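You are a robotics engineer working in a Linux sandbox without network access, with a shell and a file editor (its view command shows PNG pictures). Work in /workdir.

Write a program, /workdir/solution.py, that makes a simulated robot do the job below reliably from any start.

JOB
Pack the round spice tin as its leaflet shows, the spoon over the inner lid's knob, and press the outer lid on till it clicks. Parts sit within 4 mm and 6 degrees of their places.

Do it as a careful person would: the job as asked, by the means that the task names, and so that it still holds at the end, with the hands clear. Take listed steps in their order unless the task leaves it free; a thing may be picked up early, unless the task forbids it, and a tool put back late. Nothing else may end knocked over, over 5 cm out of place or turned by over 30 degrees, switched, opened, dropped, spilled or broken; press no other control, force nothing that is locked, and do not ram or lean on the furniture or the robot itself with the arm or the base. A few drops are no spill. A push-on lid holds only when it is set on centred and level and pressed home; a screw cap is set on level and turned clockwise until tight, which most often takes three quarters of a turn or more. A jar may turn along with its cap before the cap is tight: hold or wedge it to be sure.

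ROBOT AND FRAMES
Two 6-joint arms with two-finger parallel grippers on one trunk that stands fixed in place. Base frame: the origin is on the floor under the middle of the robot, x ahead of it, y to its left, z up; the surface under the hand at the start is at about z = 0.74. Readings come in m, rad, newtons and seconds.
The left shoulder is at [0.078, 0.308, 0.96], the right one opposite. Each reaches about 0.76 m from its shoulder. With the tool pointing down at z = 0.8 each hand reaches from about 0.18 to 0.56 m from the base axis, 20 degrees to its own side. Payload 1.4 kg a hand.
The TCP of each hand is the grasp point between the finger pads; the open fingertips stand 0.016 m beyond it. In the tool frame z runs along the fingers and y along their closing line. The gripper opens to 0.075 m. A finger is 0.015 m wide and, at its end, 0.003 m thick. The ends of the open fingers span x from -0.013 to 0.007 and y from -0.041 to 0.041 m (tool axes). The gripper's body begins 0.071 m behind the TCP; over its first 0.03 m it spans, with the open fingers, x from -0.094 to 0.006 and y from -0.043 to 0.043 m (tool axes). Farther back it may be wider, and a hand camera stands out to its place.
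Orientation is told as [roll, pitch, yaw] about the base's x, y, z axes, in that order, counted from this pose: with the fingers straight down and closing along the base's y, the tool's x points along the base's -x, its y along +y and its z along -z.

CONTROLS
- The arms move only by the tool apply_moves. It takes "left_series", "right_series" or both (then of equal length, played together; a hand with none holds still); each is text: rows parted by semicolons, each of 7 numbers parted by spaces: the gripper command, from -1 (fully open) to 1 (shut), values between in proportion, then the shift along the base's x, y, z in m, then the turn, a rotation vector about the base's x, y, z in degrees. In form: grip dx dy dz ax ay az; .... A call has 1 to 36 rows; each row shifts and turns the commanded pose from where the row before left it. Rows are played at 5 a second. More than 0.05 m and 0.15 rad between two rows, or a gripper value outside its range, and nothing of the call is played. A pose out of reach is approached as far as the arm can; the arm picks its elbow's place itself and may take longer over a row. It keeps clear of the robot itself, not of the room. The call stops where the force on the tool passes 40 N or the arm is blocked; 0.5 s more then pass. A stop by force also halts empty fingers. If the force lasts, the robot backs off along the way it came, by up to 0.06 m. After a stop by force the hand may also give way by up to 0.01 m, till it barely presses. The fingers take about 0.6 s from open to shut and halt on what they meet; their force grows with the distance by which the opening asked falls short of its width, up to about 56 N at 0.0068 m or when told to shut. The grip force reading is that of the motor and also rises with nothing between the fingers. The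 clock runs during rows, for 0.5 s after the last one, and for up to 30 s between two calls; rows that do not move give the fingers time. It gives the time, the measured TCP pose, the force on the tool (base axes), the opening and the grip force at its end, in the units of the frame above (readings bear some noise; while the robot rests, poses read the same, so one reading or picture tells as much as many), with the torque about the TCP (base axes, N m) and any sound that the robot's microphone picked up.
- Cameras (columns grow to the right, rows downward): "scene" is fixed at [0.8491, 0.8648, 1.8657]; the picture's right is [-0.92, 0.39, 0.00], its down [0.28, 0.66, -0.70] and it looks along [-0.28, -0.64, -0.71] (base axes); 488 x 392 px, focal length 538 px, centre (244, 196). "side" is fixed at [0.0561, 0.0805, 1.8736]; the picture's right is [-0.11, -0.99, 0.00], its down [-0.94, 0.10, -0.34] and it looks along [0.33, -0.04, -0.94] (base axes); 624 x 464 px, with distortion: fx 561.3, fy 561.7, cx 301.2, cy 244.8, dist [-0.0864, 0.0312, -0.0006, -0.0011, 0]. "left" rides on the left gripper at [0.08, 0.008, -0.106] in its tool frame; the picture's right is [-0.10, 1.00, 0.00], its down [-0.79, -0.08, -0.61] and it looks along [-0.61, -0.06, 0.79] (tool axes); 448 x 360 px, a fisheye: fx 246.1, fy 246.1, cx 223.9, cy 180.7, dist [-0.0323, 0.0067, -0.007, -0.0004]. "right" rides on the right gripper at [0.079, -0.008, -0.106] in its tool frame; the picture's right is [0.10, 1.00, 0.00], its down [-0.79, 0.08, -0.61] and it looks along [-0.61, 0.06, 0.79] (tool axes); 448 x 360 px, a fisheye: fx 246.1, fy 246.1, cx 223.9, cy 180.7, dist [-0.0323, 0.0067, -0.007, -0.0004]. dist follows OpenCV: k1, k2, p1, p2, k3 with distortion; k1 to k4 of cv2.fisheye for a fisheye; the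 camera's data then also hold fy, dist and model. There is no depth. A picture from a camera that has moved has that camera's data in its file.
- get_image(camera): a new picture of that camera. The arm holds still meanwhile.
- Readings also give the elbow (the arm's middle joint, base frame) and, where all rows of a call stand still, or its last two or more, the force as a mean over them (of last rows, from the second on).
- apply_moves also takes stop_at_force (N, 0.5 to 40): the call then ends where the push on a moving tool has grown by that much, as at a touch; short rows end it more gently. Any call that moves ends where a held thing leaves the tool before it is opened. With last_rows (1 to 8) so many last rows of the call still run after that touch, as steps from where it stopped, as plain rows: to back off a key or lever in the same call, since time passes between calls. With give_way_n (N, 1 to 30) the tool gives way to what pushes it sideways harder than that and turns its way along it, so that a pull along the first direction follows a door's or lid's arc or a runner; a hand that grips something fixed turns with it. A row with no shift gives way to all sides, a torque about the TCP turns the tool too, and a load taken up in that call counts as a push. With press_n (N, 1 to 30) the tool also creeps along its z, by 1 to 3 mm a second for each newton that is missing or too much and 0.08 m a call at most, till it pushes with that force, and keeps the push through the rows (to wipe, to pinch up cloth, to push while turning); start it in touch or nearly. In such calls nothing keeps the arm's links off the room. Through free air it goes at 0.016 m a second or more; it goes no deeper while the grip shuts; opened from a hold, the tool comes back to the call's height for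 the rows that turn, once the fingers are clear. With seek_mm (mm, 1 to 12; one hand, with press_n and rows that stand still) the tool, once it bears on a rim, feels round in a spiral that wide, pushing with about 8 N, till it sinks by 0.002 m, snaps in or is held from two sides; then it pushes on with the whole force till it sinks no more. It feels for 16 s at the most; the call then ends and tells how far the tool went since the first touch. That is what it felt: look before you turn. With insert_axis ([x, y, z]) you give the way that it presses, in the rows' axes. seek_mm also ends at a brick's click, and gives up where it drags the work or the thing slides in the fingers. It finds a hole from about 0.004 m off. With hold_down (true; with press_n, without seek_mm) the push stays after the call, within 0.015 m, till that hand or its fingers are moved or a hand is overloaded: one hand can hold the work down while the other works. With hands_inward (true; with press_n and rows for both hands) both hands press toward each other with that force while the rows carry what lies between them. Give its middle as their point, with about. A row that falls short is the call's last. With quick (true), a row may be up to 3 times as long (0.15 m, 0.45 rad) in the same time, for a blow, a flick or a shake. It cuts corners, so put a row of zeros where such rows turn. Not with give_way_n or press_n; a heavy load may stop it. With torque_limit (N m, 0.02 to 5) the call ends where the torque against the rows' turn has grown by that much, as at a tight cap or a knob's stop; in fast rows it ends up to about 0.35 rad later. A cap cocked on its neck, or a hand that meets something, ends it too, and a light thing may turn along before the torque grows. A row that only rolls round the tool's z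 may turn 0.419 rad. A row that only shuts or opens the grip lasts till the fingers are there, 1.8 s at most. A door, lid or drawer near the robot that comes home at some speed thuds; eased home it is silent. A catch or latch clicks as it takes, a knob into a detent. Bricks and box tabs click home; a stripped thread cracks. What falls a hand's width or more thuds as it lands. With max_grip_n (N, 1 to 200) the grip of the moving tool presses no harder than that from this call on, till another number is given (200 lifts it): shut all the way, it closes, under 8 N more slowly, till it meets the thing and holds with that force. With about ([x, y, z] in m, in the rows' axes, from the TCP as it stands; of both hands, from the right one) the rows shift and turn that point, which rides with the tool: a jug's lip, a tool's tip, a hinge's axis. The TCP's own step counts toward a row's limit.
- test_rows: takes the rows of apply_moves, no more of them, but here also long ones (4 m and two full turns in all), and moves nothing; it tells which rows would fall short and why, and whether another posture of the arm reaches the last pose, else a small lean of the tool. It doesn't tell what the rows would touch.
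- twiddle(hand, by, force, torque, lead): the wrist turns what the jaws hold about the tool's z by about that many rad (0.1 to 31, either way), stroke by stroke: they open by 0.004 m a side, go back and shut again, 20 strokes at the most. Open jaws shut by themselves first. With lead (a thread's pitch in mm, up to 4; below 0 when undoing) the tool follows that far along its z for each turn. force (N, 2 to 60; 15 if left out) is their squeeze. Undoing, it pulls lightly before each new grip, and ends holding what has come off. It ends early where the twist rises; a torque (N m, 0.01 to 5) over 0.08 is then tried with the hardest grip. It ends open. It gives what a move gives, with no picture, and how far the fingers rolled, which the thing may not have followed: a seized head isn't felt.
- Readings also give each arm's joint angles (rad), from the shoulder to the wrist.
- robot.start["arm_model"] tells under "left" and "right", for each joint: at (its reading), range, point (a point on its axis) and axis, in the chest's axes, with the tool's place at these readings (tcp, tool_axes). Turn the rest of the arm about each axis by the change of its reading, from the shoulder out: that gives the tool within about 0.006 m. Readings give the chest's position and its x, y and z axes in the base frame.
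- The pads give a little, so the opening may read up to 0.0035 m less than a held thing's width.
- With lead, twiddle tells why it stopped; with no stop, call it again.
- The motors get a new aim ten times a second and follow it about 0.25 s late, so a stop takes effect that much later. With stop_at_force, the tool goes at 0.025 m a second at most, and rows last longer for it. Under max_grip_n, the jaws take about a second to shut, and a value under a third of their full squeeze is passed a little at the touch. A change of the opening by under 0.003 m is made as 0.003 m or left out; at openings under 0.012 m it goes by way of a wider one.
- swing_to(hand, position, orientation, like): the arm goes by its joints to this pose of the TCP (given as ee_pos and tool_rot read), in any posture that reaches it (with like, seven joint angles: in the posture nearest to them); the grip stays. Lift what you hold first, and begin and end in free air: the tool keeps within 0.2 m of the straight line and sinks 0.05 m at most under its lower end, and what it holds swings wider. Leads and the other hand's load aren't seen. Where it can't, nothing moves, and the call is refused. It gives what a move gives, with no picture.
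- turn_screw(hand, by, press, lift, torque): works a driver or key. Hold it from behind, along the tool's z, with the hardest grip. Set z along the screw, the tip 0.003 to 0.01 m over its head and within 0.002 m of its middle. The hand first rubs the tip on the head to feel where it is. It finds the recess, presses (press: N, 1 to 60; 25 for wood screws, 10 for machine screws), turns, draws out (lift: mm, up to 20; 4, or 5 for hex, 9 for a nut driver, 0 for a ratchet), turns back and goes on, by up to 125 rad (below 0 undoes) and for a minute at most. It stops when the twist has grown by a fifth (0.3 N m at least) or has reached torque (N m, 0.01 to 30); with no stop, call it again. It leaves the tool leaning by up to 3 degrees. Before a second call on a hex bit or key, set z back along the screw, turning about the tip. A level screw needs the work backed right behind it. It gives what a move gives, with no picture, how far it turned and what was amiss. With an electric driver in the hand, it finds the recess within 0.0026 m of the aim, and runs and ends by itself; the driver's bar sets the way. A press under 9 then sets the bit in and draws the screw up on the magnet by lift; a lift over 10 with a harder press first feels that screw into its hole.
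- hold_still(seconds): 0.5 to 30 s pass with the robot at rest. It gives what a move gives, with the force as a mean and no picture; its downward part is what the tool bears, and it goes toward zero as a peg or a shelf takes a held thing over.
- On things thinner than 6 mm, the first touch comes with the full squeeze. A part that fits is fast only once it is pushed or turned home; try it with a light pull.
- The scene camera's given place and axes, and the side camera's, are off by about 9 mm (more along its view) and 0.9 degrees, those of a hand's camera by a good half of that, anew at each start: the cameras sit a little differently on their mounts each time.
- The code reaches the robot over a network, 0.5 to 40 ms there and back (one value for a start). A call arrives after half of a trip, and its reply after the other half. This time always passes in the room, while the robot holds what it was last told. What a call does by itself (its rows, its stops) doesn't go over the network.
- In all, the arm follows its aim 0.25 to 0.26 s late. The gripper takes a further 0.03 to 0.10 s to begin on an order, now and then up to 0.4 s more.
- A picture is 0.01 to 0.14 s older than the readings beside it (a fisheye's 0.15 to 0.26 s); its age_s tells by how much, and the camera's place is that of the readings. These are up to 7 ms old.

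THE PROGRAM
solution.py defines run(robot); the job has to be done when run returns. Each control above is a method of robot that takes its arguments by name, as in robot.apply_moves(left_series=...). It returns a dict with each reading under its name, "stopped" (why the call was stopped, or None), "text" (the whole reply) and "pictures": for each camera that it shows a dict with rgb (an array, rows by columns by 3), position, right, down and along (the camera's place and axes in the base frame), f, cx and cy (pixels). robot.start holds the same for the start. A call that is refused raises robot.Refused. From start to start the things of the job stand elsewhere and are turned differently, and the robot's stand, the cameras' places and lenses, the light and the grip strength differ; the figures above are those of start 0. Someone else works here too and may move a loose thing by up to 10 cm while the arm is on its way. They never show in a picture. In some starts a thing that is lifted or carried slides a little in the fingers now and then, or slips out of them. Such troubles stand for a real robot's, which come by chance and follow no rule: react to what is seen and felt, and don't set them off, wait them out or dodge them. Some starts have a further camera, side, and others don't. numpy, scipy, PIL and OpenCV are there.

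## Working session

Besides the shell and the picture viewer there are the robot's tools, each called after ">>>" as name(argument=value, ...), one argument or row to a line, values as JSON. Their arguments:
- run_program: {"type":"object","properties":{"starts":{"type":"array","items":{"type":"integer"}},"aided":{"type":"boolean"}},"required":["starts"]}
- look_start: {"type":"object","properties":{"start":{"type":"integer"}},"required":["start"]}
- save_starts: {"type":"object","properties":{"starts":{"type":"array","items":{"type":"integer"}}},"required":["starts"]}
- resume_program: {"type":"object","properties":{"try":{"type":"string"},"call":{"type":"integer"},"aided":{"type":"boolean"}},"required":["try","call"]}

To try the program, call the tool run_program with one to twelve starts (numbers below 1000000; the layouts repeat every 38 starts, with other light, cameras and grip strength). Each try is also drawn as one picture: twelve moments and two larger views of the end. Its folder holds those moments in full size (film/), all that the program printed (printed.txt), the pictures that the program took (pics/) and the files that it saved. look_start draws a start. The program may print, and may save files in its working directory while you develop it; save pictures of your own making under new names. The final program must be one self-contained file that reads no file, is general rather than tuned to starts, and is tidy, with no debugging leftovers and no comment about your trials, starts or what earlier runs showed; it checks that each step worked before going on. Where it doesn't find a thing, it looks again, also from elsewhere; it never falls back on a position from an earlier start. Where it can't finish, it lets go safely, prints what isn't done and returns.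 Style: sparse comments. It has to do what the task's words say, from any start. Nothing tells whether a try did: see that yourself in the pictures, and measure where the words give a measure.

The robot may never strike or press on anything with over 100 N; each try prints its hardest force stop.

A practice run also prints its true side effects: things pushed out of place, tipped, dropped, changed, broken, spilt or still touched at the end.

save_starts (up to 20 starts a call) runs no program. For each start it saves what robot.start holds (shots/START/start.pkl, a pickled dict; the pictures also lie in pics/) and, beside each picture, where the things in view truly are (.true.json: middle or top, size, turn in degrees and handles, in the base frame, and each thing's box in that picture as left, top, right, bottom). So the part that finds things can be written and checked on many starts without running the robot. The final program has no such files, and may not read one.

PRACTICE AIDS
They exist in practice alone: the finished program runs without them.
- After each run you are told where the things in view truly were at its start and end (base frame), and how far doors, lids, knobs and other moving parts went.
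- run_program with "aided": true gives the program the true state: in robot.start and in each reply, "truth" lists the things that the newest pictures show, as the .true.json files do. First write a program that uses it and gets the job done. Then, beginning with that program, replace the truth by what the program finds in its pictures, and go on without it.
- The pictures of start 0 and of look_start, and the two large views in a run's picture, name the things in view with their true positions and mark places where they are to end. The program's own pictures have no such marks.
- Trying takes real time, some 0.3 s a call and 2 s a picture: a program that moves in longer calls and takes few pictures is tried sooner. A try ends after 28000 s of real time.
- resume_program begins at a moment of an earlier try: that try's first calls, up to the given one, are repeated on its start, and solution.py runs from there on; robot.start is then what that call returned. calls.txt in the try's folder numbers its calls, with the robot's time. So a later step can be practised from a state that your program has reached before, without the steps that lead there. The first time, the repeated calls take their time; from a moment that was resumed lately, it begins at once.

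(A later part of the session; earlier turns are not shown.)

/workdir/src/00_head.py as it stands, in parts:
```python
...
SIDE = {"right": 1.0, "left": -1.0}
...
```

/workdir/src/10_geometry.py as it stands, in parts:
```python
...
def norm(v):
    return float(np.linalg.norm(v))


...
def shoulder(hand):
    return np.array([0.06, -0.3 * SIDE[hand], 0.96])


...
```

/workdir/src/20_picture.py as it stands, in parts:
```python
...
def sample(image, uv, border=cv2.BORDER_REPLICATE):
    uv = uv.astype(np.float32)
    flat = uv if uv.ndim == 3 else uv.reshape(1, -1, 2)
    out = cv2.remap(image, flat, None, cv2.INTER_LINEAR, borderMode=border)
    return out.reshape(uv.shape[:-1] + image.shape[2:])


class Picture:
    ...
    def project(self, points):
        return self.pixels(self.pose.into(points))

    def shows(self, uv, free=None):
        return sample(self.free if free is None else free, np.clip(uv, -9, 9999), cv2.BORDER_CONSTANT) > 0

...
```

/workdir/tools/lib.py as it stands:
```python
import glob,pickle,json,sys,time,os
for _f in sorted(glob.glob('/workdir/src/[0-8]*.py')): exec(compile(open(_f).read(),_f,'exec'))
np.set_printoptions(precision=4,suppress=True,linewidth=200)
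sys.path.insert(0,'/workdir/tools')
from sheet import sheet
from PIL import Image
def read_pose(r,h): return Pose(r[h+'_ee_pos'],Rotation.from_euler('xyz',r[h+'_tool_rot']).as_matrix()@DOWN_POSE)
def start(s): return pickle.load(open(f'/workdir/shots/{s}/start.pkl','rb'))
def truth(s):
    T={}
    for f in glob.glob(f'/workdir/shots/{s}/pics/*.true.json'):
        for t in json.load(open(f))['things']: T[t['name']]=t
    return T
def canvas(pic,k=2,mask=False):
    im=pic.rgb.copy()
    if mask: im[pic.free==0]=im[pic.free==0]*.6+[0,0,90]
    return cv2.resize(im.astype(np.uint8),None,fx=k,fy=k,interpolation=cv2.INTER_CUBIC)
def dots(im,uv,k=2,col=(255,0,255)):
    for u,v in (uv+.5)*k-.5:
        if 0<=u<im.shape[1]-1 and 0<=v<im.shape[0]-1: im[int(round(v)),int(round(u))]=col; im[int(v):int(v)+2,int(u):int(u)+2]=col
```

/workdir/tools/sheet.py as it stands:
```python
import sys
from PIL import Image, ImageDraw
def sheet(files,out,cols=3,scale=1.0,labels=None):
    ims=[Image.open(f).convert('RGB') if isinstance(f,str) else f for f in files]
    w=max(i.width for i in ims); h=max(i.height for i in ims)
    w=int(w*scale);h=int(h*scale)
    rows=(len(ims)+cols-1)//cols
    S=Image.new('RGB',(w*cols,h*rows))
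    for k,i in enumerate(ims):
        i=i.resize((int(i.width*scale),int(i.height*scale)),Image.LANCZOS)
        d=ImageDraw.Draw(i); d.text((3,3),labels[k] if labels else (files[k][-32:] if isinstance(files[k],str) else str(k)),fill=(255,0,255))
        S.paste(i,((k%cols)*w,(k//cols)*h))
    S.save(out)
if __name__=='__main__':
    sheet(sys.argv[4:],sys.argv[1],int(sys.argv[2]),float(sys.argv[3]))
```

```bash
cd /workdir && cat > /tmp/f.py <<'E'
import sys; sys.path.insert(0,'/workdir/tools')
from lib import *
S=start(0)
print(S['pictures'].keys(), {k:v for k,v in S['pictures']['side'].items() if k!='rgb'})
T=truth(0); print(T['brass spice spoon']); print(T['deep outer lid']); print(T.get('spice tin leaflet'))
ims=[]
for s,c in ((0,'scene'),(0,'side'),(2,'scene'),(5,'scene')):
    p=Picture(start(s)['pictures'][c]); im=canvas(p,2)
    for x,z,col in ((.16,.89,(255,0,255)),(.16,.80,(0,255,255)),(.18,.74,(255,255,0))):
        dots(im,p.project(np.array([[x,y,z] for y in np.arange(-.42,.421,.02)])),2,col)
    ims.append(Image.fromarray(im))
sheet(ims,'view/a.png',2,.7)
E
python3 /tmp/f.py
```

```text
dict_keys(['scene', 'right', 'left', 'side']) {'position': array([0.0561, 0.0805, 1.8736]), 'right': array([-0.1108, -0.9938,  0.    ]), 'down': array([-0.9358,  0.1043, -0.3369]), 'along': array([ 0.3348, -0.0373, -0.9416]), 'f': 561.3, 'cx': 301.2, 'cy': 244.8, 'fy': 561.7, 'dist': array([-0.0864,  0.0312, -0.0006, -0.0011,  0.    ]), 'model': 'radial', 'age_s': 0.102}
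{'name': 'brass spice spoon', 'centre': [0.336, -0.131, 0.747], 'size': [0.083, 0.03, 0.014], 'yaw': 57.0, 'tilt': 0, 'foot_top_z': [0.74, 0.754], 'box': [-25, 139, -2, 166]}
{'name': 'deep outer lid', 'centre': [0.619, -0.369, 0.765], 'size': [0.188, 0.188, 0.05], 'yaw': 43.0, 'tilt': 0, 'foot_top_z': [0.74, 0.79], 'box': [-25, 209, 18, 257]}
None
```

View /workdir/view/a.png

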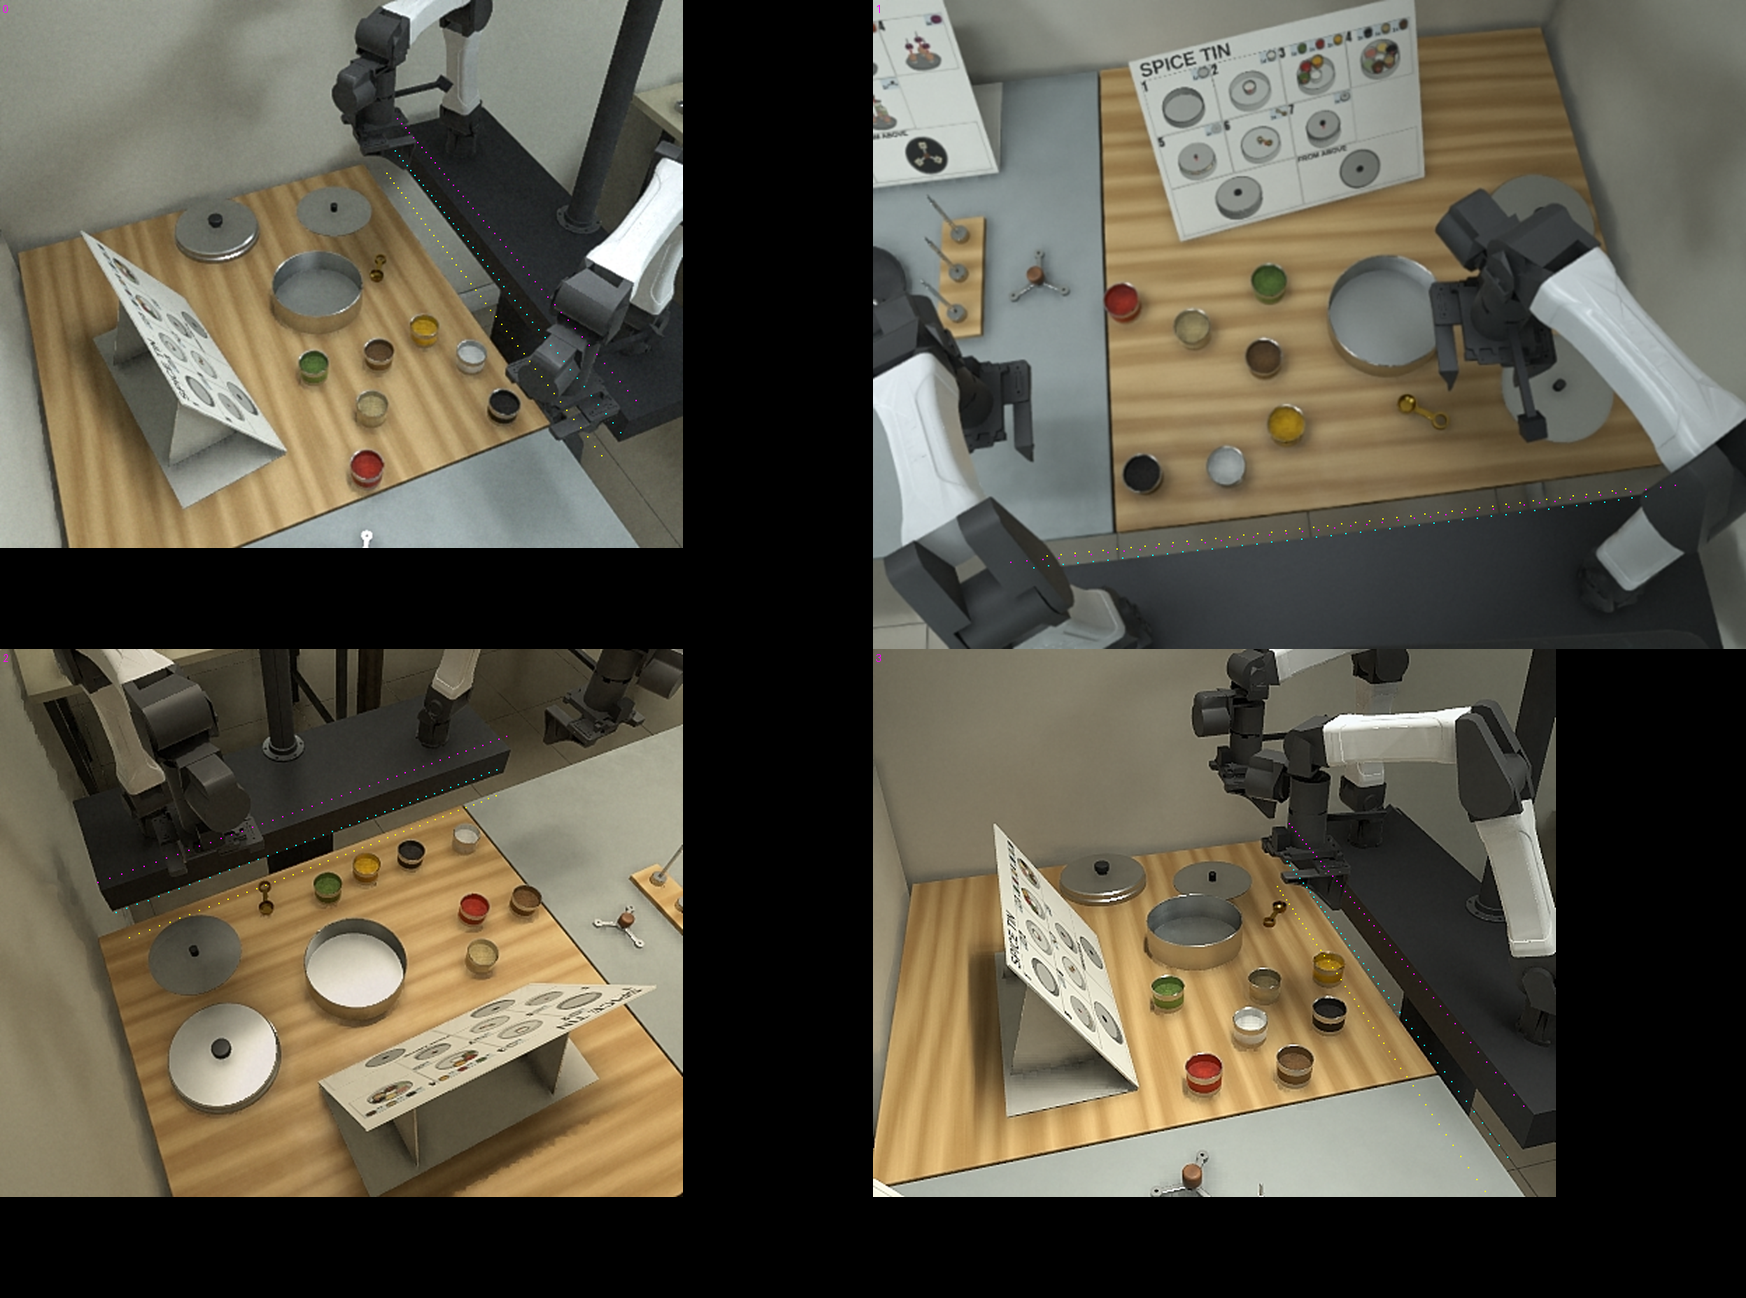

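```bash
cd /workdir && cat > /tmp/f.py <<'E'
import sys; sys.path.insert(0,'/workdir/tools')
from lib import *
near=[];far=[]
for s in range(38):
    T=truth(s)
    for n,t in T.items():
        if any(k in n for k in ('cup','spoon','lid')):
            c=t['centre']; r=min(norm(np.array(c[:2])-shoulder(h)[:2]) for h in SIDE)
            if c[0]<.25: near.append((c[0],c[1],s,n.split()[-1]))
            if r>.6: far.append((round(r,3),c[0],c[1],s,n.split()[-1]))
print(sorted(near)); print(sorted(far)[::-1])
# beam front-top edge from scene+side: search x,z maximizing edge strength
res=[]
for x in np.arange(.13,.2,.005):
  row=[]
  for z in np.arange(.80,.93,.01):
    row.append((x,z))
  res.append(row)
G=np.array(res); tot={'scene':np.zeros(G.shape[:2]),'side':np.zeros(G.shape[:2])}
for s in range(38):
    for c,d in start(s)['pictures'].items():
        if c not in tot: continue
        p=Picture(d); g=np.log(p.smooth.mean(2)+10); gm=np.hypot(cv2.Sobel(g,cv2.CV_32F,1,0),cv2.Sobel(g,cv2.CV_32F,0,1))/8; gm=cv2.GaussianBlur(gm,(0,0),2)
        for y in np.arange(-.2,.2,.02):
            P=np.stack([G[...,0],np.full(G.shape[:2],y),G[...,1]],-1); uv=p.project(P); tot[c]+=sample(gm,uv)*p.shows(uv)
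np.set_printoptions(precision=0)
print(np.arange(.80,.93,.01)*1000)
for c in tot:
    print(c)
    for r,x in zip(tot[c],np.arange(.13,.2,.005)): print('%.3f'%x,r)
E
python3 /tmp/f.py
```

```text
[(0.192, 0.182, 27, 'cup'), (0.193, 0.266, 33, 'cup'), (0.196, -0.063, 4, 'spoon'), (0.2, 0.022, 33, 'cup'), (0.201, -0.006, 28, 'cup'), (0.201, 0.115, 34, 'spoon'), (0.21, 0.073, 4, 'cup'), (0.221, -0.158, 2, 'spoon'), (0.222, 0.121, 33, 'cup'), (0.223, -0.161, 36, 'cup'), (0.227, 0.011, 36, 'spoon'), (0.229, -0.14, 1, 'spoon'), (0.231, -0.041, 16, 'spoon'), (0.231, 0.006, 27, 'spoon'), (0.232, -0.308, 33, 'lid'), (0.238, -0.095, 28, 'cup'), (0.239, -0.045, 20, 'cup'), (0.241, -0.027, 5, 'cup'), (0.247, -0.187, 11, 'spoon'), (0.247, -0.032, 34, 'cup')]
[(0.682, 0.726, 0.154, 26, 'cup'), (0.68, 0.727, 0.168, 37, 'cup'), (0.678, 0.735, 0.232, 13, 'cup'), (0.674, 0.733, 0.267, 15, 'cup'), (0.671, 0.727, -0.371, 18, 'lid'), (0.659, 0.666, -0.042, 37, 'cup'), (0.651, 0.681, 0.104, 21, 'cup'), (0.649, 0.641, -0.011, 18, 'cup'), (0.648, 0.705, 0.241, 35, 'cup'), (0.647, 0.702, -0.384, 21, 'lid'), (0.641, 0.7, 0.273, 9, 'cup'), (0.637, 0.696, 0.266, 8, 'cup'), (0.635, 0.677, -0.448, 6, 'lid'), (0.631, 0.655, 0.089, 17, 'cup'), (0.622, 0.637, 0.069, 30, 'cup'), (0.62, 0.61, 0.014, 26, 'cup'), (0.618, 0.677, -0.337, 10, 'lid'), (0.618, 0.676, 0.249, 17, 'cup'), (0.616, 0.674, -0.349, 31, 'lid'), (0.614, 0.604, -0.015, 8, 'cup'), (0.608, 0.665, -0.364, 16, 'lid'), (0.608, 0.642, -0.125, 17, 'spoon'), (0.606, 0.59, -0.006, 13, 'cup')]
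[800. 810. 820. 830. 840. 850. 860. 870. 880. 890. 900. 910. 920.]
scene
0.130 [24. 29. 32. 28. 22. 17. 15. 14. 14. 14. 14. 15. 15.]
0.135 [24. 25. 31. 31. 26. 20. 15. 14. 14. 14. 14. 15. 15.]
0.140 [26. 23. 28. 32. 29. 23. 17. 14. 14. 14. 14. 15. 16.]
0.145 [32. 25. 25. 31. 32. 27. 21. 16. 15. 15. 15. 16. 17.]
0.150 [40. 30. 25. 29. 34. 31. 25. 20. 17. 17. 16. 16. 18.]
0.155 [48. 38. 29. 27. 32. 34. 28. 23. 18. 16. 16. 16. 17.]
0.160 [58. 45. 35. 27. 29. 34. 31. 25. 20. 16. 16. 16. 18.]
0.165 [64. 54. 43. 33. 29. 32. 35. 29. 24. 19. 18. 18. 18.]
0.170 [62. 60. 48. 39. 32. 32. 37. 34. 28. 25. 22. 20. 18.]
0.175 [53. 63. 53. 42. 35. 31. 34. 38. 33. 28. 24. 20. 19.]
0.180 [43. 60. 61. 47. 38. 33. 32. 37. 36. 28. 24. 21. 19.]
0.185 [36. 48. 64. 56. 42. 36. 35. 35. 38. 30. 23. 20. 19.]
0.190 [33. 37. 55. 64. 52. 40. 36. 35. 37. 35. 26. 21. 19.]
0.195 [34. 33. 41. 63. 62. 48. 37. 33. 35. 40. 32. 23. 19.]
0.200 [36. 34. 35. 50. 66. 57. 43. 34. 33. 39. 40. 29. 21.]
side
0.130 [12. 10.  9.  9.  9.  9.  9. 10. 10. 10. 11. 11. 12.]
0.135 [13. 12. 10. 10. 10. 10. 10. 10. 10. 11. 12. 13. 14.]
0.140 [14. 14. 12. 12. 11. 11. 11. 11. 12. 13. 14. 15. 15.]
0.145 [15. 16. 15. 15. 14. 13. 14. 14. 15. 16. 17. 17. 16.]
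0.150 [19. 19. 19. 19. 19. 18. 18. 19. 20. 20. 19. 19. 18.]
0.155 [25. 25. 25. 25. 24. 25. 26. 26. 25. 24. 23. 22. 22.]
0.160 [34. 34. 34. 34. 34. 35. 36. 35. 33. 31. 31. 31. 31.]
0.165 [42. 43. 44. 45. 46. 45. 44. 43. 41. 39. 38. 36. 35.]
0.170 [44. 44. 45. 46. 46. 45. 42. 40. 39. 37. 36. 34. 32.]
0.175 [38. 38. 38. 37. 36. 35. 33. 32. 31. 31. 31. 31. 30.]
0.180 [31. 32. 31. 30. 29. 29. 30. 30. 30. 31. 32. 33. 33.]
0.185 [28. 29. 29. 29. 29. 30. 32. 34. 34. 35. 35. 35. 35.]
0.190 [30. 31. 32. 33. 34. 35. 36. 37. 37. 36. 35. 34. 34.]
0.195 [34. 34. 35. 36. 37. 36. 35. 35. 35. 35. 34. 34. 34.]
0.200 [34. 33. 33. 33. 33. 33. 33. 33. 33. 34. 34. 33. 32.]
```

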